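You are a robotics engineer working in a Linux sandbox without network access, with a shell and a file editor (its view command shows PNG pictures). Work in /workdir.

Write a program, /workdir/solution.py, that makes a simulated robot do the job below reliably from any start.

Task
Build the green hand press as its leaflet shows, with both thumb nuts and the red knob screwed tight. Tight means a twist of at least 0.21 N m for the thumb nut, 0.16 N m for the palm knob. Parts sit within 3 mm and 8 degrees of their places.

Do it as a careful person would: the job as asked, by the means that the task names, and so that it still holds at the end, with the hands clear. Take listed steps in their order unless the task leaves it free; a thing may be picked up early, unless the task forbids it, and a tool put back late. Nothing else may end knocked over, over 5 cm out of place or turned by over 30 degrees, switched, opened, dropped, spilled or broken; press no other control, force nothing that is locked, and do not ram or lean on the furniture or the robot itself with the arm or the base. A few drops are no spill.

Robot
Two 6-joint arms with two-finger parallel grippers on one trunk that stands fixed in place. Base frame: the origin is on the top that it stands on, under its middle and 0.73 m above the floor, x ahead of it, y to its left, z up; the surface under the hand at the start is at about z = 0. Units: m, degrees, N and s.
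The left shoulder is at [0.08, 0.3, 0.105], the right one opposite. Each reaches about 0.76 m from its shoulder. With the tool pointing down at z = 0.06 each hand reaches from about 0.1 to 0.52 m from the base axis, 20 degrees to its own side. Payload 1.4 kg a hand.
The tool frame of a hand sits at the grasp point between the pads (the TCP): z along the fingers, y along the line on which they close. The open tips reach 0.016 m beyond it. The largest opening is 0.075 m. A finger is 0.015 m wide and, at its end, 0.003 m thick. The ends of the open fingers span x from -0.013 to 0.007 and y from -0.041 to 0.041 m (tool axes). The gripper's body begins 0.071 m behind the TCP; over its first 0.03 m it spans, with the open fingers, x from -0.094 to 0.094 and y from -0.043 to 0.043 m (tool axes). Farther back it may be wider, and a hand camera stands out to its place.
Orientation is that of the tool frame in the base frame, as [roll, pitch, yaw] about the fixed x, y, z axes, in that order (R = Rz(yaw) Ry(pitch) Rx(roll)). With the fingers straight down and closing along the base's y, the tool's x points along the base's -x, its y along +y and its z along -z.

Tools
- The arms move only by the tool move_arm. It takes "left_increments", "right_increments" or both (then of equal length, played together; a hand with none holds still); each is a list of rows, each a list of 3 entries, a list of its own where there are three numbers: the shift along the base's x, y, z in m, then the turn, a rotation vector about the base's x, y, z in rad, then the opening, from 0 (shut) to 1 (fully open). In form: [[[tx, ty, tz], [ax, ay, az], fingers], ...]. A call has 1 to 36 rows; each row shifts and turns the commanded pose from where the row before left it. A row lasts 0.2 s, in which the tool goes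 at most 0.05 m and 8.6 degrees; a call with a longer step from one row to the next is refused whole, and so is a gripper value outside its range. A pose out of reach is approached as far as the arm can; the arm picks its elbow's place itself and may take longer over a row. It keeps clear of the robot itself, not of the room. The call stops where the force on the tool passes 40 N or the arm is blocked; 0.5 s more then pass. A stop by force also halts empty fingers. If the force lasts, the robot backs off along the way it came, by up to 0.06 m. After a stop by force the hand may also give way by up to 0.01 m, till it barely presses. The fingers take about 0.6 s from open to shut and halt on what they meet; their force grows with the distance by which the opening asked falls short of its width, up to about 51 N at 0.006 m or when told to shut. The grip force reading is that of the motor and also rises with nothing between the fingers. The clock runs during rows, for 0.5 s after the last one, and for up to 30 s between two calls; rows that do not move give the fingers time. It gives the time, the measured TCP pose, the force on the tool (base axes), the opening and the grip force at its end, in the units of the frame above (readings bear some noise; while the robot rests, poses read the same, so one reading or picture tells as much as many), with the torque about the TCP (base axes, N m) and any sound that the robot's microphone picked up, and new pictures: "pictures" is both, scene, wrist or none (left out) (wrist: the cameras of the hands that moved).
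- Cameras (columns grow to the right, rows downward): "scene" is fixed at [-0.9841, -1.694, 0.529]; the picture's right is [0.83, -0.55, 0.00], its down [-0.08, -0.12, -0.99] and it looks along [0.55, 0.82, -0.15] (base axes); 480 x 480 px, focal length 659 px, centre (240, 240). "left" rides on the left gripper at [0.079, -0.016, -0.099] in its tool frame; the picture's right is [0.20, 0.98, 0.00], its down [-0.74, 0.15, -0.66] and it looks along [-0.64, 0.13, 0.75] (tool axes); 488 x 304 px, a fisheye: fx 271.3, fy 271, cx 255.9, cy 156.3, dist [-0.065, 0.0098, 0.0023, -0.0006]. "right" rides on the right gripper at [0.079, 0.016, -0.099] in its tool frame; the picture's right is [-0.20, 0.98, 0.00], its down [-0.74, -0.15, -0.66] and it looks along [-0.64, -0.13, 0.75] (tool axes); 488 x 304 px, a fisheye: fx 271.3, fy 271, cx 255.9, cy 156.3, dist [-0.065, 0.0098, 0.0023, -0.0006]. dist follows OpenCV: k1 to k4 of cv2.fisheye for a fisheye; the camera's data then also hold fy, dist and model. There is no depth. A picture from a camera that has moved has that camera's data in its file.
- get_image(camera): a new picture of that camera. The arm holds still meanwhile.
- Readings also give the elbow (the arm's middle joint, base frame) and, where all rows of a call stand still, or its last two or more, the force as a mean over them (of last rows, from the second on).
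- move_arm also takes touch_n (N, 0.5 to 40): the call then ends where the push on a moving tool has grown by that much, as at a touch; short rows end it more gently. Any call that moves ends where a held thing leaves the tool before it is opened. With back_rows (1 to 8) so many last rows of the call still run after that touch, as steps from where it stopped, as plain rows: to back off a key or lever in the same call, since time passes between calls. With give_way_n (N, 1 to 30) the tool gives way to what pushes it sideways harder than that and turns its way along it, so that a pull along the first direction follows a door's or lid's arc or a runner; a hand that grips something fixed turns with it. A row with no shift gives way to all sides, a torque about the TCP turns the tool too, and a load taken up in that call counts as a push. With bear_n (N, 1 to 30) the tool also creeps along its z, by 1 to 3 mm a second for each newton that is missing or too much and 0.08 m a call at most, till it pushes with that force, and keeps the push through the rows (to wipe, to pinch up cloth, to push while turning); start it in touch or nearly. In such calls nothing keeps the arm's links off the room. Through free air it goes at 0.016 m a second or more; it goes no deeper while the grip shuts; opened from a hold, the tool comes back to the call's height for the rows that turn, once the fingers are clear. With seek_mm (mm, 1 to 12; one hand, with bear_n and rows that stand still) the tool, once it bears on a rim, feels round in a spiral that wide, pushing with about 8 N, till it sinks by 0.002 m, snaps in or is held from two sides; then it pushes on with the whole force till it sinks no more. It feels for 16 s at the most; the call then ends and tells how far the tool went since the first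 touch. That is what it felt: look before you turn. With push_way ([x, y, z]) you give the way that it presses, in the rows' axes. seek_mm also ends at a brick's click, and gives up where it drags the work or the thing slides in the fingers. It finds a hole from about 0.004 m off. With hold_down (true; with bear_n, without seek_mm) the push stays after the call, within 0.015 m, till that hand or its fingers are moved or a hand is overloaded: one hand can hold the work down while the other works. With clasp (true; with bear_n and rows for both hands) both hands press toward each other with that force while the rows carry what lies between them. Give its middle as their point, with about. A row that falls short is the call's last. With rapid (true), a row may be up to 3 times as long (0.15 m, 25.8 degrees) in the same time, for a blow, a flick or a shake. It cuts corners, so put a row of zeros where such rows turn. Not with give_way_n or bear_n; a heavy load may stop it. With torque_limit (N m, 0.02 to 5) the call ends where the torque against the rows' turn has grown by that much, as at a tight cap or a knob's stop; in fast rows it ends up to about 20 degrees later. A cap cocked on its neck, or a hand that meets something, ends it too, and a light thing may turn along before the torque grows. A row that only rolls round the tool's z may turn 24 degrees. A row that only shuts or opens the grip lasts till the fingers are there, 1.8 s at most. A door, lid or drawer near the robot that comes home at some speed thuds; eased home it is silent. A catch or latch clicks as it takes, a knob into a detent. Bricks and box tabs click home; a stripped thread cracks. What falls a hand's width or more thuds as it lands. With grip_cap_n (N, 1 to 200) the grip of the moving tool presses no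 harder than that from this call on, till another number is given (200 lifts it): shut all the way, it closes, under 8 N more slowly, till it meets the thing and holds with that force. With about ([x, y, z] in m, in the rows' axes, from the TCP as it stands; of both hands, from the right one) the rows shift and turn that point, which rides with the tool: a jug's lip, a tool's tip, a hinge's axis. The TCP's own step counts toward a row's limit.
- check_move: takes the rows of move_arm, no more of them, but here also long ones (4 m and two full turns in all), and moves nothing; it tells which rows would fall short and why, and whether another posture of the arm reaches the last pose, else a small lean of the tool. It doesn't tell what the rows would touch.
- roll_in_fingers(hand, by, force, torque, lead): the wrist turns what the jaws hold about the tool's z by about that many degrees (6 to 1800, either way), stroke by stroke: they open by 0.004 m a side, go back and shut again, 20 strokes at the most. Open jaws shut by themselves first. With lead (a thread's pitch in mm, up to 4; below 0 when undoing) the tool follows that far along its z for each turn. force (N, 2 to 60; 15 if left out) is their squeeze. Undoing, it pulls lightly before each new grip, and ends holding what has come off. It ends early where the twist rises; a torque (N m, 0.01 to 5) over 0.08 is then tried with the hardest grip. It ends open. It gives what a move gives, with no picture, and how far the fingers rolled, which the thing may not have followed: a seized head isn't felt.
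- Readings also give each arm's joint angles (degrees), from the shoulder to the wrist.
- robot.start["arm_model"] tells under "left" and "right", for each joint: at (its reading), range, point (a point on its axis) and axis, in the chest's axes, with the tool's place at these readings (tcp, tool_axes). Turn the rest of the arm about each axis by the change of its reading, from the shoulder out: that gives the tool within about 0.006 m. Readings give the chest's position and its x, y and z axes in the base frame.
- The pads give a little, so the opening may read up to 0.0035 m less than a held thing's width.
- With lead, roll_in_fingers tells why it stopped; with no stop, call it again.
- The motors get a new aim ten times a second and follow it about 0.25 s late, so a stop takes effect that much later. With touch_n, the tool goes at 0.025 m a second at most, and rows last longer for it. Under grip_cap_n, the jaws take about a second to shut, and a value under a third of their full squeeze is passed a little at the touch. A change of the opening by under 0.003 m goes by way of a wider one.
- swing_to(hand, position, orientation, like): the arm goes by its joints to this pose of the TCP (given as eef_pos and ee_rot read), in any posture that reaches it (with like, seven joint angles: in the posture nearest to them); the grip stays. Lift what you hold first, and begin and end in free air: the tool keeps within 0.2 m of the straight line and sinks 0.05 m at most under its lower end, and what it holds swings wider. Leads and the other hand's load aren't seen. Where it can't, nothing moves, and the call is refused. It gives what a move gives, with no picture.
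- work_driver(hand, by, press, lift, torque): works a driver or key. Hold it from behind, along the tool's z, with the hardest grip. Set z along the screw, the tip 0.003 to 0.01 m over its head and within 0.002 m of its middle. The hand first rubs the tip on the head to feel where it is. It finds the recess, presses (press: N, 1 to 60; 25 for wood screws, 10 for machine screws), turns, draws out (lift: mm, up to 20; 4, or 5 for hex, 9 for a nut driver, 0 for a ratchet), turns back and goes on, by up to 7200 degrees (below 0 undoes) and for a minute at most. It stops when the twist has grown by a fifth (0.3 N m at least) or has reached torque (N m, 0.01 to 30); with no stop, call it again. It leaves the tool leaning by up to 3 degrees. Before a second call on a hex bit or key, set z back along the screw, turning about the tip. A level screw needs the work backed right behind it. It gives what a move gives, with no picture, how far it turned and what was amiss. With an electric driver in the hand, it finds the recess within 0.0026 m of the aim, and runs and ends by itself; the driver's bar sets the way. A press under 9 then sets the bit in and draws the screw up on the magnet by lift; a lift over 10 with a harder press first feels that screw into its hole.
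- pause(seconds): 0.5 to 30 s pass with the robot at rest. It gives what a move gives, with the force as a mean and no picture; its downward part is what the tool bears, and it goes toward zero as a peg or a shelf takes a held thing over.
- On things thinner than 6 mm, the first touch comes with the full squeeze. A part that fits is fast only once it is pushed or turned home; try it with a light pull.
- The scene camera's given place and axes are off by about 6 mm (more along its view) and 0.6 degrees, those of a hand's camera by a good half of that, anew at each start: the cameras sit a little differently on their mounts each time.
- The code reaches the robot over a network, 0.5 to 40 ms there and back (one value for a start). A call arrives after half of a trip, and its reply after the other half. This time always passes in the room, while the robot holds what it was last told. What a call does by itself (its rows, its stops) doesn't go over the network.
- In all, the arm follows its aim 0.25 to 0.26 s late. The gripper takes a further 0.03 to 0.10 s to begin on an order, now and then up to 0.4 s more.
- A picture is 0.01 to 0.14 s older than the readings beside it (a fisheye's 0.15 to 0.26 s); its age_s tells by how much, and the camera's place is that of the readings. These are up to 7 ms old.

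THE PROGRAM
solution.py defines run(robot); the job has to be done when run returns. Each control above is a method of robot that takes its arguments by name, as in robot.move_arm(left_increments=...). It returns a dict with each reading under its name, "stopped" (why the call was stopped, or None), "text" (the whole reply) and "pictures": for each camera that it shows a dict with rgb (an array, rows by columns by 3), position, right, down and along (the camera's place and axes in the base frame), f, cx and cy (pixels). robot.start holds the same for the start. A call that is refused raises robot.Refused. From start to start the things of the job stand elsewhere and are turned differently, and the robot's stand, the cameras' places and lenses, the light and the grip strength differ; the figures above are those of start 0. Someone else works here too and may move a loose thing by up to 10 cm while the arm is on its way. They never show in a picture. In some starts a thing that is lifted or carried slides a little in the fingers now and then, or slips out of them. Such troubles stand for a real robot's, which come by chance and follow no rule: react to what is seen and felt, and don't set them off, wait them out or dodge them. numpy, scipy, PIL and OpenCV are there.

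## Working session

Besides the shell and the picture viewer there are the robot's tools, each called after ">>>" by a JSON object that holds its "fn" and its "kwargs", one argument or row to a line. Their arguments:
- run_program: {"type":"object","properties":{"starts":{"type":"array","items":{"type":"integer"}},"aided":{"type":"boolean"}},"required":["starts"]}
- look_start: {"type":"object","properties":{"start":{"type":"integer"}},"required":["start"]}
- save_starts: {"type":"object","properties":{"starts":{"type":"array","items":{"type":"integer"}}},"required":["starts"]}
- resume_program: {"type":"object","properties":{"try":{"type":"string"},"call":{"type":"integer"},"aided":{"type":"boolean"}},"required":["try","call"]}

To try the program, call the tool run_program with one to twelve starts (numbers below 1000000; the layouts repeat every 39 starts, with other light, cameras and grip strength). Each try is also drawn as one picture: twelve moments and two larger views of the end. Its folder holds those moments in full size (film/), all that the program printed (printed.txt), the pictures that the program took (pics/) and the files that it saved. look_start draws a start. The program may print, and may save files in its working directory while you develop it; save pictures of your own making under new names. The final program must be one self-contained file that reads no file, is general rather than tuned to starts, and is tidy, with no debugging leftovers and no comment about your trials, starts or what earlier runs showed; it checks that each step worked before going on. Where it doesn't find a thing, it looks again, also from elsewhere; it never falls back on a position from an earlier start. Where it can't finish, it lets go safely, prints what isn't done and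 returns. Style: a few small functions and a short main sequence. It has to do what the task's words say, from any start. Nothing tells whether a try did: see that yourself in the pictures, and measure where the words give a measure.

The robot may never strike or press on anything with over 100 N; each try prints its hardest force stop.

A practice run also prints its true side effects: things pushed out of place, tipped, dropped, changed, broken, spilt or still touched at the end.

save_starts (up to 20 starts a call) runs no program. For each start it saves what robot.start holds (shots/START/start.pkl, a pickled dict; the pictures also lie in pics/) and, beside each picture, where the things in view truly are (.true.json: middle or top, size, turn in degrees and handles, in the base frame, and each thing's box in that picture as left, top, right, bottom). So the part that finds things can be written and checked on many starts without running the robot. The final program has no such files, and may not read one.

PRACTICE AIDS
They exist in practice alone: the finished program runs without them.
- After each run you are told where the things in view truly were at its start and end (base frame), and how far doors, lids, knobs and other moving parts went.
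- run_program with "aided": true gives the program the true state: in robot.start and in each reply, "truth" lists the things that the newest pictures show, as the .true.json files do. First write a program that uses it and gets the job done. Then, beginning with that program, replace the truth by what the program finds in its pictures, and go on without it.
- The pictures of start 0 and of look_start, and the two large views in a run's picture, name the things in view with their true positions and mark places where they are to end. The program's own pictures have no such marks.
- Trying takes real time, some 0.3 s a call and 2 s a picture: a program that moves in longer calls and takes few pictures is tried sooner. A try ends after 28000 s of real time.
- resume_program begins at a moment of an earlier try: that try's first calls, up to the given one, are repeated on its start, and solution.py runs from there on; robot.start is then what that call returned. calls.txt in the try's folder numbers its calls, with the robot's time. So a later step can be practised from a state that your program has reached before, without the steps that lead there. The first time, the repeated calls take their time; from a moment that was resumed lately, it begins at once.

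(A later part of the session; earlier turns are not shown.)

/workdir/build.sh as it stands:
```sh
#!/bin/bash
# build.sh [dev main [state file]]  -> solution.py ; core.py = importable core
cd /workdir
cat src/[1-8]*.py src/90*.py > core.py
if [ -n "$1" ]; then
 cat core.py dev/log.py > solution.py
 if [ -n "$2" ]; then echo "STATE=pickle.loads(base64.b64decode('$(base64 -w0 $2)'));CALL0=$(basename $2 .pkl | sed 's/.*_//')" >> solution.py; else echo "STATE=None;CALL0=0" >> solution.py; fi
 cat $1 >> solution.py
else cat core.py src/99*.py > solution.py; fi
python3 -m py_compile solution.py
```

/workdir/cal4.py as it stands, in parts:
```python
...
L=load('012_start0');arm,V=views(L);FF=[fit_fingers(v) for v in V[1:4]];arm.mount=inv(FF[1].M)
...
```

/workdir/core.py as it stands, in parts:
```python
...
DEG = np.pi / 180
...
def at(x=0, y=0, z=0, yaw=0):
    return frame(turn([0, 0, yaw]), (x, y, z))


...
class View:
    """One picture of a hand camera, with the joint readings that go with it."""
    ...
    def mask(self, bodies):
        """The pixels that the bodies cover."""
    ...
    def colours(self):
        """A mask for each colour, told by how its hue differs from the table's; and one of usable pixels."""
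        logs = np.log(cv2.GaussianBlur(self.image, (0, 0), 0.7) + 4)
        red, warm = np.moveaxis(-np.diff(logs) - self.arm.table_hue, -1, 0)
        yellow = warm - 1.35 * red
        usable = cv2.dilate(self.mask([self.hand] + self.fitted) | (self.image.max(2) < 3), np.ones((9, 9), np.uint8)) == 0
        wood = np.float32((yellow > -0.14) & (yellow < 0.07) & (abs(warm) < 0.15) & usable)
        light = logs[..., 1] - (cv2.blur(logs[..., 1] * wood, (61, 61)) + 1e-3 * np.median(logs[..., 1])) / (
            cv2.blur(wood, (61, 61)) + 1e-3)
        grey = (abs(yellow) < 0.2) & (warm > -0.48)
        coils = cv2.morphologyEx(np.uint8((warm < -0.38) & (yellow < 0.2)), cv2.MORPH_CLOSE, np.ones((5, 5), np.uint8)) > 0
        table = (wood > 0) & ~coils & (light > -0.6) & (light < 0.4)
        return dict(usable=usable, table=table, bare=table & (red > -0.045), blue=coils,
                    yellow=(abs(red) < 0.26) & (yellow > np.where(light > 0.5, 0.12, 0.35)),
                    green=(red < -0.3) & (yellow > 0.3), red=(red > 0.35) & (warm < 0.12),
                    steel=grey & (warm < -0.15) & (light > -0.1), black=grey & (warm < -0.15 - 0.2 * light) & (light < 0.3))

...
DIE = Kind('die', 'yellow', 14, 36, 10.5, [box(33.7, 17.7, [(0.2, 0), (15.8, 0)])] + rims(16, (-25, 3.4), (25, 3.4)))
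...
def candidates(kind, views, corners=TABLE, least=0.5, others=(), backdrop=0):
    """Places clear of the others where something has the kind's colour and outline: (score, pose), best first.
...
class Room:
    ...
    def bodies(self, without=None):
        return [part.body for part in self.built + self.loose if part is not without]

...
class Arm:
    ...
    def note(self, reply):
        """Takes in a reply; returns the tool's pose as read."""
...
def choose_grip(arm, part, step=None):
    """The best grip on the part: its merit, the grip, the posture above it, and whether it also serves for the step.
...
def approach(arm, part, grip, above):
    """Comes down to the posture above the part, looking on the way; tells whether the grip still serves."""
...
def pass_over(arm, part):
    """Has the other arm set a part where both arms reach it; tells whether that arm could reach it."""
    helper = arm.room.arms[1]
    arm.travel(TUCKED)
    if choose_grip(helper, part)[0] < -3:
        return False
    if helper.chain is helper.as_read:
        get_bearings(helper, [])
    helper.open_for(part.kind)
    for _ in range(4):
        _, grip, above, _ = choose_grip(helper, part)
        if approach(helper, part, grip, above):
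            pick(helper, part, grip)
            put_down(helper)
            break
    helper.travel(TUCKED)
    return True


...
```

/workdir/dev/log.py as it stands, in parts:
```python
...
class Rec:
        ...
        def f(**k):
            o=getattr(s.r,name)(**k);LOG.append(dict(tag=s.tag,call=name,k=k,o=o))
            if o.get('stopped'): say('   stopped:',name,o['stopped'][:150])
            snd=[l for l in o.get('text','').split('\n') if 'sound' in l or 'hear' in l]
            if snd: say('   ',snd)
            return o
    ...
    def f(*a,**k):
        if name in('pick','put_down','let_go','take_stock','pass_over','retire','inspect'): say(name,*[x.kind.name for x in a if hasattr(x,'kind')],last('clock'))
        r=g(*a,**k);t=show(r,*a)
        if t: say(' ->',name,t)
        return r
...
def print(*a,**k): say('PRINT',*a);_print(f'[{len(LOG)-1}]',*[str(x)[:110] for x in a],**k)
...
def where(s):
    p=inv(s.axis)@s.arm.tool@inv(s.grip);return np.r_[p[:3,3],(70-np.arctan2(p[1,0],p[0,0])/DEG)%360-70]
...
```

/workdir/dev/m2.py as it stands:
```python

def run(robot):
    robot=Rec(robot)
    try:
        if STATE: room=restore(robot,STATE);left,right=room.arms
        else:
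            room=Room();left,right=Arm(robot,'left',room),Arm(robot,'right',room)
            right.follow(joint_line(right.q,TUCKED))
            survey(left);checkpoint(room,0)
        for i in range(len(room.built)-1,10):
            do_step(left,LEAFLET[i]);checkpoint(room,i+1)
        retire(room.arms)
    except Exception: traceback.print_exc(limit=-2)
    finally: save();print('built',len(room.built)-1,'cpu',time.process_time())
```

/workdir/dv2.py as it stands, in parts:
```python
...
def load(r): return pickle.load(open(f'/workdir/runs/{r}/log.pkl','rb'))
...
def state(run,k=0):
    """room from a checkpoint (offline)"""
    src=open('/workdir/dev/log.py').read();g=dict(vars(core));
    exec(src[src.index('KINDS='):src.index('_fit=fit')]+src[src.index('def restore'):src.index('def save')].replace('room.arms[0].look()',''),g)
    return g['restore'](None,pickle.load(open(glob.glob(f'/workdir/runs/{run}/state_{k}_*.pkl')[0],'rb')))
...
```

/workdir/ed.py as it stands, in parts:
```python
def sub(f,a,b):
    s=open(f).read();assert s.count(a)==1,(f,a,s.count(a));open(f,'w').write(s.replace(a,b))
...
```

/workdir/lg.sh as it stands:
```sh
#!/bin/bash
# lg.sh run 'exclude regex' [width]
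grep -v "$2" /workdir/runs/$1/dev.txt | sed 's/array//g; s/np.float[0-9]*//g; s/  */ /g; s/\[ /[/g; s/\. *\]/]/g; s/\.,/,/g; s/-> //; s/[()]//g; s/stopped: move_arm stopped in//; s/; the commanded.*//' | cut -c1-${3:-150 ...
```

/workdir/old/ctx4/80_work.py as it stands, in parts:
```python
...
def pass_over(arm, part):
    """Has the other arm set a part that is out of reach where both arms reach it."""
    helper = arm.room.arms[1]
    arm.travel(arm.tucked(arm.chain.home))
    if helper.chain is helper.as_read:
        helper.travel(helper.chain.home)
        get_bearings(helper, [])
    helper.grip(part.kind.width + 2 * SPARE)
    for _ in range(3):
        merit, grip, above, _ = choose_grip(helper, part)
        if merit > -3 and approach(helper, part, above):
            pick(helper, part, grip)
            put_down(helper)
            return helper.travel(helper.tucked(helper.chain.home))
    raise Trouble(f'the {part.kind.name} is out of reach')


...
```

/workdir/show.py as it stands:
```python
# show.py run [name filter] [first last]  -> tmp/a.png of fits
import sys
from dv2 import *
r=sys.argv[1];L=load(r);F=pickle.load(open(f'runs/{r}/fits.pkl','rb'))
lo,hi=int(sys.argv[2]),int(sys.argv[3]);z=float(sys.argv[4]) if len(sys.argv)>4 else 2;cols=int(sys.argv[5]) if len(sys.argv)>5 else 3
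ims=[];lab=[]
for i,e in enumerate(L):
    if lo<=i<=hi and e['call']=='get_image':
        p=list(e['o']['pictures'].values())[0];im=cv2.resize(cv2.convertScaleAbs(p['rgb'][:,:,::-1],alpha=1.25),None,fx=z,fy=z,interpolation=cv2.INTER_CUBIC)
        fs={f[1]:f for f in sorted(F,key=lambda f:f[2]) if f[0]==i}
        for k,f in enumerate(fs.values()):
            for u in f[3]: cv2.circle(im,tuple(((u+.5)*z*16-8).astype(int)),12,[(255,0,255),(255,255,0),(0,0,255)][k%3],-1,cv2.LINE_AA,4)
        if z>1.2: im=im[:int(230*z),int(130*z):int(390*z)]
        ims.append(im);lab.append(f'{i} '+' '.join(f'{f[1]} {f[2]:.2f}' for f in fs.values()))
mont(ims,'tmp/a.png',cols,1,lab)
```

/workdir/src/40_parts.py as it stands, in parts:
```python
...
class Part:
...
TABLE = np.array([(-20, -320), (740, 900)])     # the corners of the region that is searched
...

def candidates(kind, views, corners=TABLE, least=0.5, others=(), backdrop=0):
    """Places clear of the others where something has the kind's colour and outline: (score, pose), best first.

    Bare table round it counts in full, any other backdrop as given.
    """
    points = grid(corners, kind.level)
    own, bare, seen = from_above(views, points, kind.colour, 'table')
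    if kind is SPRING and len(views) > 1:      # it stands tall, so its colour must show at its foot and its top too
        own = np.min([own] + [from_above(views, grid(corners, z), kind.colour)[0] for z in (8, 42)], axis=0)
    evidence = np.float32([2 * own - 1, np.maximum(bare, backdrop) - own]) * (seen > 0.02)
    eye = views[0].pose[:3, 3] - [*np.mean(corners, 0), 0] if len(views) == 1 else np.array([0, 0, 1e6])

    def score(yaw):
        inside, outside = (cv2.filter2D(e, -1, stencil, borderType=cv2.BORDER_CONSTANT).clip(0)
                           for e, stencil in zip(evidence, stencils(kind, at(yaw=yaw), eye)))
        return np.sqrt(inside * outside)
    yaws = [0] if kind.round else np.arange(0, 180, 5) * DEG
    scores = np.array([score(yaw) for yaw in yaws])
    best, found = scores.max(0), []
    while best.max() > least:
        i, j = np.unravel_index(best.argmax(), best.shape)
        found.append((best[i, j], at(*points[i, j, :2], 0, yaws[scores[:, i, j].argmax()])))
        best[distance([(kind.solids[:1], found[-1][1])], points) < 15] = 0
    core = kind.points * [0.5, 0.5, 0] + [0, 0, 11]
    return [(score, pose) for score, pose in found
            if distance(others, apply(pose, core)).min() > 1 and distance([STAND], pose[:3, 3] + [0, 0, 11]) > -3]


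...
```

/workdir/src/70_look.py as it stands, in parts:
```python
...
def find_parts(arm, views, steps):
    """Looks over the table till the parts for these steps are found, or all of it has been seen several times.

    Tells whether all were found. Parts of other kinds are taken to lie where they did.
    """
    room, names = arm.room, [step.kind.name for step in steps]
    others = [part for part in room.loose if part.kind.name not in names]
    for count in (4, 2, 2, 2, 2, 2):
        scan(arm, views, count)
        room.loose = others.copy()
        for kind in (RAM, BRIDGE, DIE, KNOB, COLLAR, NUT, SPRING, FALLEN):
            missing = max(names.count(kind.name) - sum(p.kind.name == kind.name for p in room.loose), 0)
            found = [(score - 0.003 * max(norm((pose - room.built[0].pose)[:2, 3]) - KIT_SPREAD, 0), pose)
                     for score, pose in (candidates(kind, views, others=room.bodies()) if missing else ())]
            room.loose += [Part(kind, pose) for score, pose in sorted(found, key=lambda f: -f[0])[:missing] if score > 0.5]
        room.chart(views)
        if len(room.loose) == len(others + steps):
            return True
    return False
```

View /workdir/tmp/a.png

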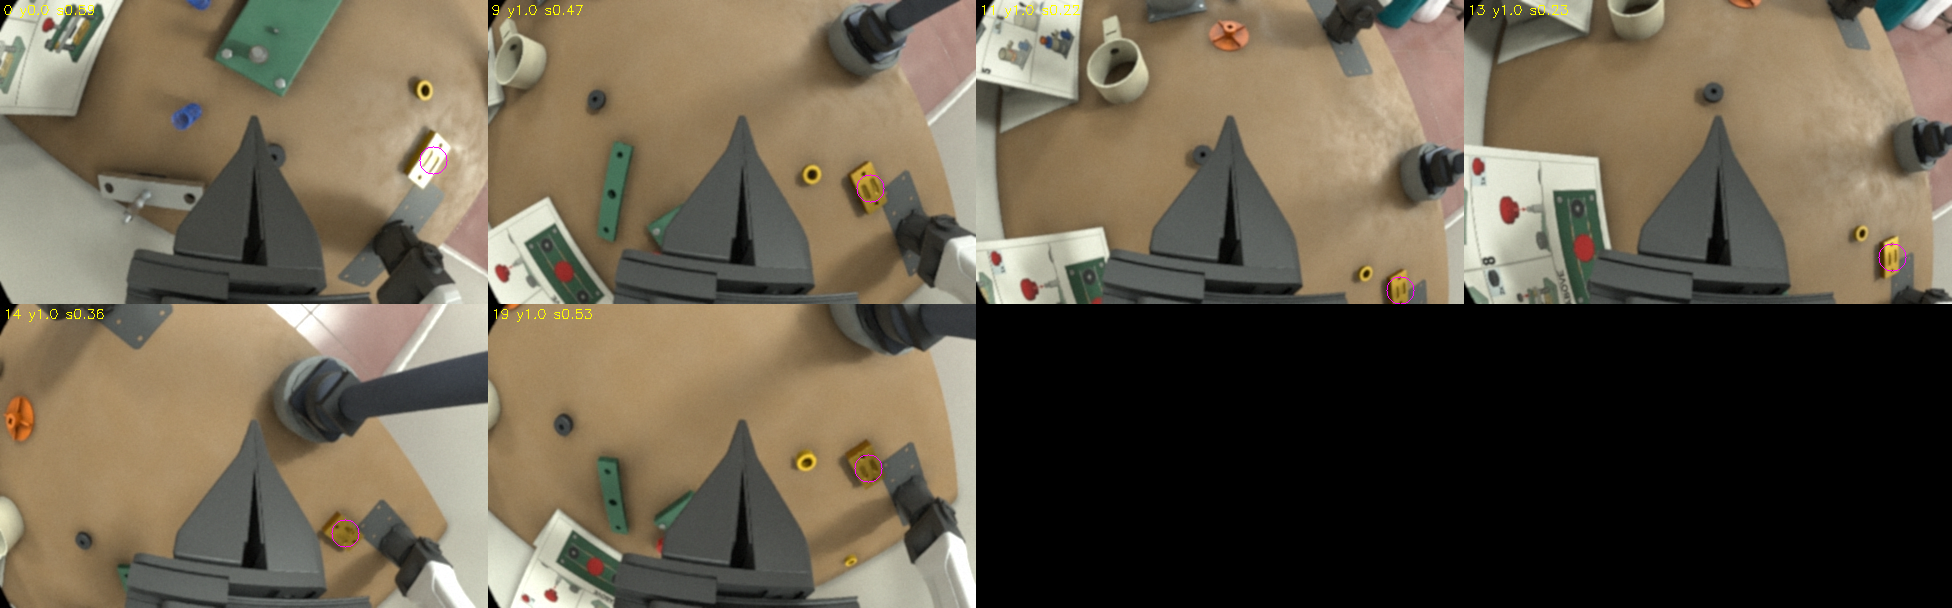

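```bash
cd /workdir; export OMP_NUM_THREADS=1; python3 - <<'E'
from ed import *
sub('src/30_view.py',"""                    yellow=(abs(red) < 0.26) & (yellow > np.where(light > 0.5, 0.12, 0.35)),
""","""                    yellow=(abs(red) < 0.26) & (yellow > np.where(light > 0.5, 0.12, 0.35)) | glare,
""")
sub('src/30_view.py',"""        table = (wood > 0)""","""        glare = (self.image[..., 1] > 238) & (light > 0.4)      # brass may shine white
        table = (wood > 0)""")
sub('src/80_work.py',"""        _, grip, above, _ = choose_grip(helper, part)
        if approach(""","""        merit, grip, above, _ = choose_grip(helper, part)
        if merit > -3 and approach(""")
E
./build.sh dev/m2.py; python3 - <<'E'
from dv2 import *
from core import *
import core
room=state('032_start41',0);arm=room.arms[0];L=load('032_start41');V=[]
for i,e in enumerate(L[:89]):
    if 'left_eef_pos' in e['o']: last=e['o']
    if e['call']=='get_image': arm.note(last);V.append(View(arm,e['o']['pictures']['left']))
V=V[3:];v=V[0];m=v.mask([(DIE.solids[:1],at(107,180,0,89*DEG))])>0
print(np.percentile(v.image[m],[10,30,50,90],axis=0),v.colours['yellow'][m].mean())
for n in(9,11,20): print(n,[(round(s,2),p[:2,3]) for s,p in candidates(DIE,V[:n],least=.3,others=[room.built[0].body])])
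E
grep -n "def pass_over" -A22 src/80_work.py; python3 mp2.py 031_start5 031_start20 032_start41 032_start71 032_start53 032_start72
```

```text
[[109.77  85.32  23.12]
 [205.83 192.75 156.34]
 [244.82 239.01 213.81]
 [254.91 254.89 253.36]] 0.5880776959142666
9 [(np.float32(0.46), array([115., 185.]))]
11 [(np.float32(0.54), array([112.5, 180. ]))]
20 [(np.float32(0.57), array([110. , 177.5]))]
108:def pass_over(arm, part):
109-    """Has the other arm set a part where both arms reach it; tells whether that arm could reach it."""
110-    helper = arm.room.arms[1]
111-    arm.travel(TUCKED)
112-    if choose_grip(helper, part)[0] < -3:
113-        return False
114-    if helper.chain is helper.as_read:
115-        get_bearings(helper, [])
116-    helper.open_for(part.kind)
117-    for _ in range(4):
118-        merit, grip, above, _ = choose_grip(helper, part)
119-        if merit > -3 and approach(helper, part, grip, above):
120-            pick(helper, part, grip)
121-            put_down(helper)
122-            break
123-    helper.travel(TUCKED)
124-    return True
125-
126-
127-def fetch(arm, step):
128-    """Picks up a part for the step, in a grip that serves to fit it."""
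129-    inspected = []
130-    arm.open_for(step.kind)
031_start5 10 wall -2.5 10 [2. 1. 1. 2. 2. 2. 1. 2. 2. 2.]
031_start20 12 wall -2.5 10 [2. 3. 4. 1. 4. 2. 0. 5. 2. 2.]
032_start41 20 wall -2.5 10 [1. 1. 4. 1. 5. 3. 3. 4. 2. 2.]
032_start71 12 wall 2.5 10 [6. 1. 7. 2. 1. 3. 3. 3. 2. 3.]
032_start53 11 wall -2.5 10 [1. 0. 5. 3. 1. 1. 0. 2. 1. 1.]
032_start72 10 wall -2.5 10 [0. 1. 2. 3. 2. 3. 4. 1. 2. 3.]
```

```bash
cd /workdir; export OMP_NUM_THREADS=1; python3 - <<'E'
from ed import *
sub('src/70_look.py',"    for count in (4, 2, 2, 2, 2, 2):\n","    for count, least in zip((4, 2, 2, 2, 2, 2), (0.5, 0.5, 0.45, 0.4, 0.35, 0.3)):\n")
sub('src/70_look.py',"(candidates(kind, views, others=room.bodies()) if missing else ())]","(candidates(kind, views, TABLE, least, room.bodies()) if missing else ())]")
sub('src/70_look.py',"            room.loose += [Part(kind, pose) for score, pose in sorted(found, key=lambda f: -f[0])[:missing] if score > 0.5]",
"            found.sort(key=lambda f: -f[0])\n            room.loose += [Part(kind, pose) for score, pose in found[:missing] if score > least]")
sub('src/40_parts.py',"def candidates(kind, views, corners=TABLE, least=0.5, others=(), backdrop=0):","def candidates(kind, views, corners, least, others=(), backdrop=0):")
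sub('src/80_work.py','''    """Has the other arm set a part where both arms reach it; tells whether that arm could reach it."""''','''    """Has the other arm set a part where both arms reach it; tells whether that was worth a try."""''')
E
./build.sh dev/m2.py; python3 mp2.py 032_start41 029_start21
```

```text
032_start41 20 wall -2.5 10 [1. 1. 4. 1. 5. 3. 3. 4. 2. 2.]
029_start21 18 wall -2.5 10 [1. 4. 2. 2. 2. 0. 2. 2. 3. 2.]
```

>>> {"fn": "run_program", "kwargs": {
  "starts": [41,80,44,40,60,66,75,52],
  "aided": true
}}

```text
start 41: the program ran to its end; ended at 1549 s after 905 calls; force stops 0; side effects: none; picture: runs/034_start41/film.png
truly, at the start (base frame, m): brass die middle [0.107, 0.18, 0.008], turned -91.0 degrees; press ram middle [0.39, 0.389, 0.045], turned -154.0 degrees; press bridge middle [0.407, -0.003, 0.006], turned 41.0 degrees; return spring middle [0.383, 0.279, 0.025], turned 34.0 degrees; stop collar middle [0.169, 0.115, 0.006], turned -32.0 degrees; return spring middle [0.434, 0.167, 0.025], turned -61.0 degrees; stop collar middle [0.219, 0.392, 0.006], turned 9.0 degrees; thumb nut middle [0.283, 0.278, 0.007], turned -158.0 degrees; thumb nut middle [0.359, -0.124, 0.007], turned -118.0 degrees; palm knob middle [0.414, 0.111, 0.015], turned 129.0 degrees; separator drum middle [0.455, -0.304, 0.031], turned -86.0 degrees; orange rotor middle [0.273, -0.312, 0.013], turned -70.0 degrees; rotor nut middle [0.243, -0.407, 0.007], turned 90.0 degrees; hand press leaflet middle [0.624, 0.147, 0.133], turned -91.0 degrees; catch cup middle [0.468, -0.532, 0.028], turned 90.0 degrees; spring separator leaflet middle [0.632, -0.472, 0.133], turned -90.0 degrees
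truly, at the end (base frame, m): brass die middle [0.348, 0.138, 0.026], turned -90.0 degrees; press ram middle [0.348, 0.138, 0.103], turned -90.0 degrees; press bridge middle [0.348, 0.138, 0.102], turned -90.0 degrees; return spring middle [0.348, 0.082, 0.043], turned 75.0 degrees; stop collar middle [0.348, 0.084, 0.088], turned -13.0 degrees; thumb nut middle [0.348, 0.083, 0.114], turned 52.0 degrees; thumb nut middle [0.348, 0.193, 0.114], turned -112.0 degrees; palm knob middle [0.348, 0.138, 0.15], turned 75.0 degrees; orange rotor middle [0.273, -0.312, 0.013], turned -70.0 degrees; rotor nut middle [0.243, -0.407, 0.007], turned 90.0 degrees; separator drum middle [0.455, -0.304, 0.031], turned -86.0 degrees; gate rest middle [0.238, -0.502, 0.007], turned 0.0 degrees; catch cup middle [0.468, -0.532, 0.028], turned 90.0 degrees; hand press leaflet middle [0.624, 0.147, 0.133], turned -91.0 degrees; feed hopper middle [0.398, -0.637, 0.023], turned 90.0 degrees; spring separator leaflet middle [0.632, -0.472, 0.133], turned -90.0 degrees
[218] the spring is not seen at its home
[437] the fingers did not close on the thumb nut
[905] built 10 cpu 190.730777036

start 80: the program ran to its end; ended at 1719 s after 954 calls; force stops 0; side effects: none; picture: runs/034_start80/film.png
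truly, at the start (base frame, m): brass die middle [0.107, 0.18, 0.008], turned -91.0 degrees; press ram middle [0.39, 0.389, 0.045], turned -154.0 degrees; press bridge middle [0.407, -0.003, 0.006], turned 41.0 degrees; return spring middle [0.383, 0.279, 0.025], turned 34.0 degrees; return spring middle [0.434, 0.167, 0.025], turned -61.0 degrees; stop collar middle [0.219, 0.392, 0.006], turned 9.0 degrees; thumb nut middle [0.283, 0.278, 0.007], turned -158.0 degrees; thumb nut middle [0.359, -0.124, 0.007], turned -118.0 degrees; palm knob middle [0.414, 0.111, 0.015], turned 129.0 degrees; separator drum middle [0.455, -0.304, 0.031], turned -86.0 degrees; orange rotor middle [0.273, -0.312, 0.013], turned -70.0 degrees; rotor nut middle [0.243, -0.407, 0.007], turned 90.0 degrees; hand press leaflet middle [0.624, 0.147, 0.133], turned -91.0 degrees; catch cup middle [0.468, -0.532, 0.028], turned 90.0 degrees; spring separator leaflet middle [0.632, -0.472, 0.133], turned -90.0 degrees; gate rest middle [0.238, -0.502, 0.007], turned 0.0 degrees
truly, at the end (base frame, m): brass die middle [0.348, 0.138, 0.026], turned -90.0 degrees; press ram middle [0.348, 0.137, 0.103], turned -90.0 degrees; press bridge middle [0.347, 0.138, 0.102], turned -90.0 degrees; return spring middle [0.348, 0.084, 0.043], turned -77.0 degrees; stop collar middle [0.348, 0.083, 0.088], turned 8.0 degrees; thumb nut middle [0.348, 0.083, 0.114], turned 53.0 degrees; thumb nut middle [0.174, -0.002, 0.007], turned 112.0 degrees; palm knob middle [0.414, 0.111, 0.015], turned 129.0 degrees; orange rotor middle [0.273, -0.312, 0.013], turned -70.0 degrees; rotor nut middle [0.243, -0.407, 0.007], turned 90.0 degrees; separator drum middle [0.455, -0.304, 0.031], turned -86.0 degrees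; hand press leaflet middle [0.624, 0.147, 0.133], turned -91.0 degrees; gate rest middle [0.238, -0.502, 0.007], turned 0.0 degrees; catch cup middle [0.468, -0.532, 0.028], turned 90.0 degrees; feed hopper middle [0.398, -0.637, 0.023], turned 90.0 degrees; spring separator leaflet middle [0.632, -0.472, 0.133], turned -90.0 degrees
[223] the spring is not seen at its home
[562] the thumb nut is not seen at its home
[574] the thumb nut is not on its thread
[585] the thumb nut is not on its thread
[603] the thumb nut is not on its thread
[616] the thumb nut is not on its thread
[628] the thumb nut is not on its thread
[640] the thumb nut is not on its thread
[652] the thumb nut is not on its thread
[936] the thumb nut did not go on
[954] the thumb nut is not on its thread
Traceback (most recent call last):
  File "solution.py", line 1561, in run
    do_step(left,LEAFLET[i]);checkpoint(room,i+1)
    ~~~~~~~^^^^^^^^^^^^^^^^^
  File "solution.py", line 1452, in do_step
    raise Trouble(f'the {step.kind.name} could not be fitted')
<run_path>.Trouble: the thumb nut could not be fitted
[954] built 7 cpu 231.260315007

start 44: the program ran to its end; ended at 1372 s after 768 calls; force stops 0; side effects: none; picture: runs/034_start44/film.png
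truly, at the start (base frame, m): brass die middle [0.267, -0.069, 0.008], turned -153.0 degrees; press ram middle [0.531, 0.391, 0.045], turned -180.0 degrees; press bridge middle [0.185, 0.184, 0.006], turned -173.0 degrees; return spring middle [0.36, 0.413, 0.025], turned 36.0 degrees; stop collar middle [0.436, 0.017, 0.006], turned -60.0 degrees; return spring middle [0.3, 0.355, 0.025], turned -60.0 degrees; stop collar middle [0.375, 0.233, 0.006], turned -48.0 degrees; thumb nut middle [0.37, -0.206, 0.007], turned 92.0 degrees; thumb nut middle [0.414, 0.081, 0.007], turned 23.0 degrees; palm knob middle [0.276, 0.296, 0.015], turned 47.0 degrees; separator drum middle [0.455, -0.304, 0.031], turned -86.0 degrees; orange rotor middle [0.273, -0.312, 0.013], turned -70.0 degrees; rotor nut middle [0.243, -0.407, 0.007], turned 90.0 degrees; catch cup middle [0.468, -0.532, 0.028], turned 90.0 degrees; hand press leaflet middle [0.608, 0.112, 0.133], turned -85.0 degrees; spring separator leaflet middle [0.632, -0.472, 0.133], turned -90.0 degrees
truly, at the end (base frame, m): brass die middle [0.348, 0.138, 0.026], turned 89.0 degrees; press ram middle [0.348, 0.138, 0.103], turned 90.0 degrees; press bridge middle [0.347, 0.139, 0.102], turned 90.0 degrees; return spring middle [0.347, 0.083, 0.043], turned -25.0 degrees; stop collar middle [0.348, 0.083, 0.088], turned -167.0 degrees; thumb nut middle [0.348, 0.193, 0.114], turned 98.0 degrees; thumb nut middle [0.348, 0.083, 0.114], turned -50.0 degrees; palm knob middle [0.348, 0.138, 0.15], turned 17.0 degrees; orange rotor middle [0.273, -0.312, 0.013], turned -70.0 degrees; rotor nut middle [0.243, -0.407, 0.007], turned 90.0 degrees; separator drum middle [0.455, -0.304, 0.031], turned -86.0 degrees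; gate rest middle [0.238, -0.502, 0.007], turned 0.0 degrees; catch cup middle [0.468, -0.532, 0.028], turned 90.0 degrees; hand press leaflet middle [0.608, 0.112, 0.133], turned -85.0 degrees; feed hopper middle [0.398, -0.637, 0.023], turned 90.0 degrees; spring separator leaflet middle [0.632, -0.472, 0.133], turned -90.0 degrees
[768] built 10 cpu 157.052923562

start 40: the program ran to its end; ended at 1683 s after 821 calls; force stops 0; side effects: none; picture: runs/034_start40/film.png
truly, at the start (base frame, m): brass die middle [0.282, -0.11, 0.008], turned 164.0 degrees; press ram middle [0.397, 0.368, 0.045], turned -30.0 degrees; press bridge middle [0.244, 0.074, 0.006], turned 84.0 degrees; return spring middle [0.236, 0.387, 0.025], turned 97.0 degrees; stop collar middle [0.393, 0.283, 0.006], turned -3.0 degrees; return spring middle [0.317, 0.482, 0.025], turned -133.0 degrees; thumb nut middle [0.371, -0.005, 0.007], turned -53.0 degrees; thumb nut middle [0.334, 0.049, 0.007], turned -21.0 degrees; palm knob middle [0.222, 0.237, 0.015], turned 70.0 degrees; separator drum middle [0.455, -0.254, 0.031], turned -86.0 degrees; orange rotor middle [0.273, -0.262, 0.013], turned -70.0 degrees; rotor nut middle [0.243, -0.357, 0.007], turned 90.0 degrees; catch cup middle [0.468, -0.482, 0.028], turned 90.0 degrees; hand press leaflet middle [0.622, 0.213, 0.133], turned -87.0 degrees; gate rest middle [0.238, -0.452, 0.007], turned 0.0 degrees; spring separator leaflet middle [0.632, -0.422, 0.133], turned -90.0 degrees
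truly, at the end (base frame, m): brass die middle [0.348, 0.188, 0.026], turned 90.0 degrees; press ram middle [0.348, 0.188, 0.103], turned -90.0 degrees; press bridge middle [0.244, 0.074, 0.006], turned 84.0 degrees; return spring middle [0.347, 0.133, 0.043], turned 117.0 degrees; stop collar middle [0.348, 0.133, 0.088], turned -112.0 degrees; return spring middle [0.348, 0.243, 0.043], turned -83.0 degrees; stop collar middle [0.301, 0.394, 0.012], turned -144.0 degrees; thumb nut middle [0.371, -0.005, 0.007], turned -53.0 degrees; thumb nut middle [0.334, 0.049, 0.007], turned -21.0 degrees; palm knob middle [0.222, 0.237, 0.015], turned 70.0 degrees; orange rotor middle [0.273, -0.262, 0.013], turned -70.0 degrees; rotor nut middle [0.243, -0.357, 0.007], turned 90.0 degrees; gate rest middle [0.238, -0.452, 0.007], turned 0.0 degrees; separator drum middle [0.455, -0.254, 0.031], turned -86.0 degrees; catch cup middle [0.468, -0.482, 0.028], turned 90.0 degrees; hand press leaflet middle [0.622, 0.213, 0.133], turned -87.0 degrees
[183] the spring slipped out of the fingers
[367] the arm was stopped on its way: stopped in row 3 (left hand): the arm was blocked; the commanded pose is now t
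[369] the arm was stopped on its way: stopped in row 2 (left hand): the arm was blocked; the commanded pose is now t
[374] the collar slipped out of the fingers
[404] the collar is not where it was seen
[431] the collar is not where it was seen
[517] the collar is not where it was seen
[548] the collar is not where it was seen
[575] the collar is not where it was seen
[599] the collar is not where it was seen
[618] the collar is not where it was seen
[673] the collar is not where it was seen
[719] the collar is not where it was seen
[740] the collar is not where it was seen
[762] the collar is not where it was seen
[821] the collar is not where it was seen
Traceback (most recent call last):
  File "solution.py", line 1561, in run
    do_step(left,LEAFLET[i]);checkpoint(room,i+1)
    ~~~~~~~^^^^^^^^^^^^^^^^^
  File "solution.py", line 1452, in do_step
    raise Trouble(f'the {step.kind.name} could not be fitted')
<run_path>.Trouble: the collar could not be fitted
[821] built 5 cpu 255.072815256

start 60: the program ran to its end; ended at 1452 s after 829 calls; force stops 0; side effects: none; picture: runs/034_start60/film.png
truly, at the start (base frame, m): brass die middle [0.231, 0.241, 0.008], turned -130.0 degrees; press ram middle [0.369, 0.397, 0.045], turned 164.0 degrees; press bridge middle [0.246, -0.064, 0.006], turned -168.0 degrees; return spring middle [0.161, 0.212, 0.025], turned -120.0 degrees; stop collar middle [0.131, 0.043, 0.006], turned 139.0 degrees; return spring middle [0.252, 0.412, 0.025], turned 4.0 degrees; stop collar middle [0.59, 0.395, 0.006], turned -180.0 degrees; thumb nut middle [0.242, 0.161, 0.007], turned -105.0 degrees; thumb nut middle [0.355, 0.318, 0.007], turned 36.0 degrees; palm knob middle [0.284, 0.034, 0.015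], turned 172.0 degrees; separator drum middle [0.455, -0.254, 0.031], turned -86.0 degrees; orange rotor middle [0.273, -0.262, 0.013], turned -70.0 degrees; rotor nut middle [0.243, -0.357, 0.007], turned 90.0 degrees; catch cup middle [0.468, -0.482, 0.028], turned 90.0 degrees; gate rest middle [0.238, -0.452, 0.007], turned 0.0 degrees; hand press leaflet middle [0.61, 0.14, 0.133], turned -91.0 degrees
truly, at the end (base frame, m): brass die middle [0.348, 0.188, 0.026], turned 90.0 degrees; press ram middle [0.348, 0.188, 0.103], turned 90.0 degrees; press bridge middle [0.347, 0.188, 0.102], turned 90.0 degrees; return spring middle [0.348, 0.243, 0.043], turned 167.0 degrees; stop collar middle [0.348, 0.133, 0.088], turned 177.0 degrees; return spring middle [0.347, 0.134, 0.043], turned 53.0 degrees; thumb nut middle [0.348, 0.133, 0.114], turned -93.0 degrees; thumb nut middle [0.348, 0.243, 0.114], turned -23.0 degrees; palm knob middle [0.348, 0.188, 0.15], turned -158.0 degrees; orange rotor middle [0.273, -0.262, 0.013], turned -70.0 degrees; rotor nut middle [0.243, -0.357, 0.007], turned 90.0 degrees; gate rest middle [0.238, -0.452, 0.007], turned 0.0 degrees; separator drum middle [0.455, -0.254, 0.031], turned -86.0 degrees; catch cup middle [0.468, -0.482, 0.028], turned 90.0 degrees; feed hopper middle [0.398, -0.587, 0.023], turned 90.0 degrees; hand press leaflet middle [0.61, 0.14, 0.133], turned -91.0 degrees
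[246] the ram is not seen at its home
[260] the collar is not where it was seen
[829] built 10 cpu 170.462307998

start 66: the program ran to its end; ended at 1473 s after 832 calls; force stops 0; side effects: none; picture: runs/034_start66/film.png
truly, at the start (base frame, m): brass die middle [0.179, 0.431, 0.008], turned 106.0 degrees; press ram middle [0.212, 0.298, 0.045], turned -5.0 degrees; press bridge middle [0.406, 0.088, 0.006], turned 11.0 degrees; return spring middle [0.467, 0.47, 0.025], turned -5.0 degrees; stop collar middle [0.4, 0.296, 0.006], turned -20.0 degrees; return spring middle [0.241, 0.379, 0.025], turned 28.0 degrees; stop collar middle [0.306, 0.474, 0.006], turned -82.0 degrees; thumb nut middle [0.366, -0.055, 0.007], turned 60.0 degrees; thumb nut middle [0.134, 0.098, 0.007], turned -105.0 degrees; palm knob middle [0.237, 0.189, 0.015], turned 102.0 degrees; catch cup middle [0.468, -0.382, 0.028], turned 90.0 degrees; separator drum middle [0.455, -0.154, 0.031], turned -86.0 degrees; rotor nut middle [0.243, -0.257, 0.007], turned 90.0 degrees; gate rest middle [0.238, -0.352, 0.007], turned 0.0 degrees; hand press leaflet middle [0.612, 0.237, 0.133], turned -96.0 degrees; feed hopper middle [0.398, -0.487, 0.023], turned 90.0 degrees
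truly, at the end (base frame, m): brass die middle [0.348, 0.288, 0.026], turned 90.0 degrees; press ram middle [0.348, 0.288, 0.103], turned -90.0 degrees; press bridge middle [0.348, 0.288, 0.102], turned 90.0 degrees; return spring middle [0.347, 0.233, 0.043], turned 48.0 degrees; stop collar middle [0.348, 0.233, 0.088], turned -129.0 degrees; thumb nut middle [0.348, 0.233, 0.114], turned -5.0 degrees; thumb nut middle [0.348, 0.343, 0.114], turned -51.0 degrees; palm knob middle [0.348, 0.288, 0.15], turned 133.0 degrees; rotor nut middle [0.243, -0.257, 0.007], turned 90.0 degrees; gate rest middle [0.238, -0.352, 0.007], turned 0.0 degrees; orange rotor middle [0.273, -0.162, 0.013], turned -70.0 degrees; catch cup middle [0.468, -0.382, 0.028], turned 90.0 degrees; feed hopper middle [0.398, -0.487, 0.023], turned 90.0 degrees; separator drum middle [0.455, -0.154, 0.031], turned -86.0 degrees; hand press leaflet middle [0.612, 0.237, 0.133], turned -96.0 degrees; spring separator leaflet middle [0.632, -0.322, 0.133], turned -90.0 degrees
[278] the collar is not where it was seen
[302] the collar is not where it was seen
[323] the collar is not where it was seen
[832] built 10 cpu 176.250409629

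start 75: the program ran to its end; ended at 1633 s after 933 calls; force stops 0; side effects: none; picture: runs/034_start75/film.png
truly, at the start (base frame, m): brass die middle [0.481, -0.021, 0.008], turned -120.0 degrees; press ram middle [0.469, 0.379, 0.045], turned -113.0 degrees; press bridge middle [0.173, 0.026, 0.006], turned -26.0 degrees; return spring middle [0.177, 0.18, 0.025], turned 77.0 degrees; stop collar middle [0.395, 0.329, 0.006], turned -13.0 degrees; return spring middle [0.408, 0.233, 0.025], turned 100.0 degrees; stop collar middle [0.268, 0.325, 0.006], turned -56.0 degrees; thumb nut middle [0.476, 0.265, 0.007], turned -76.0 degrees; thumb nut middle [0.393, 0.081, 0.007], turned -25.0 degrees; palm knob middle [0.219, 0.125, 0.015], turned -32.0 degrees; separator drum middle [0.455, -0.254, 0.031], turned -86.0 degrees; orange rotor middle [0.273, -0.262, 0.013], turned -70.0 degrees; rotor nut middle [0.243, -0.357, 0.007], turned 90.0 degrees; catch cup middle [0.468, -0.482, 0.028], turned 90.0 degrees; hand press leaflet middle [0.632, 0.188, 0.133], turned -90.0 degrees; gate rest middle [0.238, -0.452, 0.007], turned 0.0 degrees
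truly, at the end (base frame, m): brass die middle [0.348, 0.188, 0.026], turned -90.0 degrees; press ram middle [0.348, 0.188, 0.103], turned -90.0 degrees; press bridge middle [0.348, 0.187, 0.102], turned 90.0 degrees; return spring middle [0.348, 0.133, 0.043], turned 168.0 degrees; thumb nut middle [0.348, 0.133, 0.114], turned 158.0 degrees; thumb nut middle [0.348, 0.243, 0.114], turned 42.0 degrees; palm knob middle [0.348, 0.188, 0.15], turned -5.0 degrees; orange rotor middle [0.273, -0.262, 0.013], turned -70.0 degrees; rotor nut middle [0.243, -0.357, 0.007], turned 90.0 degrees; gate rest middle [0.238, -0.452, 0.007], turned 0.0 degrees; separator drum middle [0.455, -0.254, 0.031], turned -86.0 degrees; catch cup middle [0.468, -0.482, 0.028], turned 90.0 degrees; feed hopper middle [0.398, -0.587, 0.023], turned 90.0 degrees; hand press leaflet middle [0.632, 0.188, 0.133], turned -90.0 degrees; spring separator leaflet middle [0.632, -0.422, 0.133], turned -90.0 degrees
[76] the die slipped out of the fingers
[390] the bridge slipped out of the fingers
[514] the arm was stopped on its way: left hand out of reach, approached as far as the arm can
[933] built 10 cpu 201.195486611

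start 52: the program ran to its end; ended at 1618 s after 960 calls; force stops 0; side effects: none; picture: runs/034_start52/film.png
truly, at the start (base frame, m): brass die middle [0.227, 0.219, 0.008], turned 70.0 degrees; press ram middle [0.394, 0.379, 0.045], turned -20.0 degrees; press bridge middle [0.194, -0.033, 0.006], turned 81.0 degrees; return spring middle [0.411, 0.264, 0.025], turned -117.0 degrees; stop collar middle [0.424, 0.116, 0.006], turned 179.0 degrees; return spring middle [0.371, 0.307, 0.025], turned 7.0 degrees; stop collar middle [0.321, 0.246, 0.006], turned 13.0 degrees; thumb nut middle [0.396, 0.028, 0.007], turned 119.0 degrees; thumb nut middle [0.5, -0.147, 0.007], turned -102.0 degrees; palm knob middle [0.315, 0.031, 0.015], turned -10.0 degrees; separator drum middle [0.455, -0.304, 0.031], turned -86.0 degrees; orange rotor middle [0.273, -0.312, 0.013], turned -70.0 degrees; rotor nut middle [0.243, -0.407, 0.007], turned 90.0 degrees; catch cup middle [0.468, -0.532, 0.028], turned 90.0 degrees; gate rest middle [0.238, -0.502, 0.007], turned 0.0 degrees; spring separator leaflet middle [0.632, -0.472, 0.133], turned -90.0 degrees
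truly, at the end (base frame, m): brass die middle [0.348, 0.138, 0.026], turned 90.0 degrees; press ram middle [0.348, 0.138, 0.103], turned -90.0 degrees; press bridge middle [0.347, 0.137, 0.102], turned 90.0 degrees; return spring middle [0.348, 0.083, 0.043], turned 153.0 degrees; stop collar middle [0.348, 0.083, 0.088], turned -97.0 degrees; thumb nut middle [0.348, 0.083, 0.114], turned 10.0 degrees; thumb nut middle [0.348, 0.193, 0.114], turned -93.0 degrees; palm knob middle [0.348, 0.138, 0.15], turned 45.0 degrees; orange rotor middle [0.273, -0.312, 0.013], turned -70.0 degrees; rotor nut middle [0.243, -0.407, 0.007], turned 90.0 degrees; separator drum middle [0.455, -0.304, 0.031], turned -86.0 degrees; gate rest middle [0.238, -0.502, 0.007], turned 0.0 degrees; catch cup middle [0.468, -0.532, 0.028], turned 90.0 degrees; feed hopper middle [0.398, -0.637, 0.023], turned 90.0 degrees; spring separator leaflet middle [0.632, -0.472, 0.133], turned -90.0 degrees; hand press leaflet middle [0.629, 0.104, 0.133], turned -91.0 degrees
[484] the fingers did not close on the thumb nut
[960] built 10 cpu 205.110603688
```

```bash
cd /workdir; export OMP_NUM_THREADS=1; ./lg.sh 034_start80 'take_hold\|settle\|next_aside\|retire\|take_stock\|longest' 140 | awk -F'[][]' '$2>=556 && $2<=604'; python3 show.py 034_start80 562 585 2.2 5
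```

```text
[556] swivel to 28: [-3.02 0.92 -0.86 20.48] F [-2.2 -0.9 -0.1] T [0.14, 0.08, 0.41] g 26.3/52.7 t975.2
[557] swivel to 30: [-3.48 1.37 -1.26 22.58] F [-2.4 3.4 0.3] T [-0.18, -0.03, 0.47] g 26.3/52.7 t976.4
[558] swivel to 32: [-2.9 1.13 -0.94 24.18] F [-3.6 0. 0.2] T [0.04, -0.04, 0.54] g 26.3/53.1 t977.5
[558] let_go 977.5
[562] fit base q0.52 n458 moved [-0.98 0.42 -0.32 0.29 0.2 -0.35]
[562] fit thumb nut q0.33 n52 moved [0.01 0.06 0.6 -0.02 -0.01 0]
[562] on_press thumb nut False true [348, 83, 114], 53.0, 0 t981.3
[562] PRINT the thumb nut is not seen at its home
[568] fit base q0.85 n251 moved [0.01 -1.47 4.14 0.46 0.5 0.15]
[568] fit thumb nut q0.34 n61 moved [-0.19 -0.11 0.06 0.01 -0.02 0]
[568] fit thumb nut q0.48 n63 moved [-0.56 -0.31 0.34 0.02 -0.05 -0]
[568] fit thumb nut q0.42 n66 moved [-0.61 -0.23 -2.04 0.02 -0.05 -0]
[568] fit thumb nut q0.42 n72 moved [-1.17 -0.03 -2. 0.02 -0.06 -0]
[568] on_press thumb nut [348.99 84.61 112.61] true [348, 83, 114], 53.0, 0 t994.5
[574] fit base q0.64 n401 moved [-1.67 -0.23 2.41 -0.39 0.22 -0.19]
[574] fit thumb nut q0.32 n52 moved [0.03 0.15 -0.31 0. 0.01 -0]
[574] fit thumb nut q0.28 n52 moved [-0.25 0.26 -3.63 -0.01 -0. 0]
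[574] fit thumb nut q0.20 n52 moved [-0.56 0.4 -5.9 -0.03 -0.05 0]
[574] fit thumb nut q0.17 n58 moved [0.1 0.97 0.44 -0.05 0.01 -0]
[574] on_press thumb nut False true [348, 83, 114], 53.0, 0 t1007.9
[574] PRINT the thumb nut is not on its thread
[580] fit base q0.60 n257 moved [1.23 -1.7 2.17 0.29 0.16 -0.09]
[580] fit thumb nut q0.57 n63 moved [0.7 -0.77 -0.48 -0. 0.05 0]
[580] fit thumb nut q0.62 n63 moved [1.14 -0.56 -3.86 -0.02 0.1 0]
[580] fit thumb nut q0.22 n69 moved [-0.02 -0.15 0.95 0.01 -0.02 0]
[580] fit thumb nut q0.19 n71 moved [0.3 0.09 -2.25 -0.01 0. -0]
[580] on_press thumb nut [348.67 85.18 110.31] true [348, 83, 114], 53.0, 0 t1021.0
[585] fit base q0.69 n390 moved [-1.16 -0.52 2.35 -0.26 0.21 -0.02]
[585] fit thumb nut q0.37 n52 moved [-0.03 -0.38 -0.07 0.02 -0.02 0]
[585] fit thumb nut q0.24 n52 moved [-0.26 0.64 -3.34 -0.03 -0.03 -0]
[585] fit thumb nut q0.32 n52 moved [-0.65 -0.19 -6.57 0.02 -0.05 0]
[585] fit thumb nut q0.17 n59 moved [0.18 -0.1 1.73 -0. 0.01 -0]
[585] on_press thumb nut False true [348, 83, 114], 53.0, 0 t1032.9
[585] PRINT the thumb nut is not on its thread
[591] fit base q0.35 n303 moved [-0.97 -0.07 0.49 -0.1 0.09 0.08]
[591] fit thumb nut q0.27 n44 moved [-0.4 -0.32 0.73 0.03 -0.01 -0]
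[591] fit thumb nut q0.28 n48 moved [0.43 -0.62 1.26 0.04 0.03 -0]
[591] fit thumb nut q0.30 n48 moved [0.48 -0.24 0.3 0.01 0.03 0]
[591] fit thumb nut q0.30 n51 moved [0.65 0.09 -0.55 -0. 0.05 -0]
[591] on_press thumb nut False true [348, 83, 114], 53.0, 0 t1048.3
[597] fit base q0.69 n461 moved [-1.3 0.66 -2.19 0.14 -0.07 -0.06]
[597] fit thumb nut q0.38 n43 moved [0.14 0.09 0.3 -0. 0.01 -0]
[597] fit thumb nut q0.44 n59 moved [0.05 0. 1.96 -0. 0. -0]
[597] fit thumb nut q0.46 n63 moved [-0.07 0.1 -0.41 -0.01 -0. 0]
[597] fit thumb nut q0.50 n65 moved [-0.18 0.17 -2.76 -0.01 -0.01 -0]
[597] on_press thumb nut [346.04 82.24 105.74] true [348, 83, 114], 53.0, 0 t1062.3
[603] fit base q0.65 n390 moved [-0.5 -1.12 2.19 -0.33 -0.07 -0.17]
[603] fit thumb nut q0.30 n52 moved [0.07 -0.25 0.36 0.03 0.02 0]
[603] fit thumb nut q0.29 n52 moved [-0.14 0.79 -2.7 -0.03 0. -0]
[603] fit thumb nut q0.33 n52 moved [-0.67 -0.18 -5.79 0. -0.06 -0]
[603] fit thumb nut q0.19 n57 moved [-0.01 0.09 -0.22 -0.01 -0.01 0]
[603] on_press thumb nut False true [348, 83, 114], 53.0, 0 t1070.6
[603] PRINT the thumb nut is not on its thread
```

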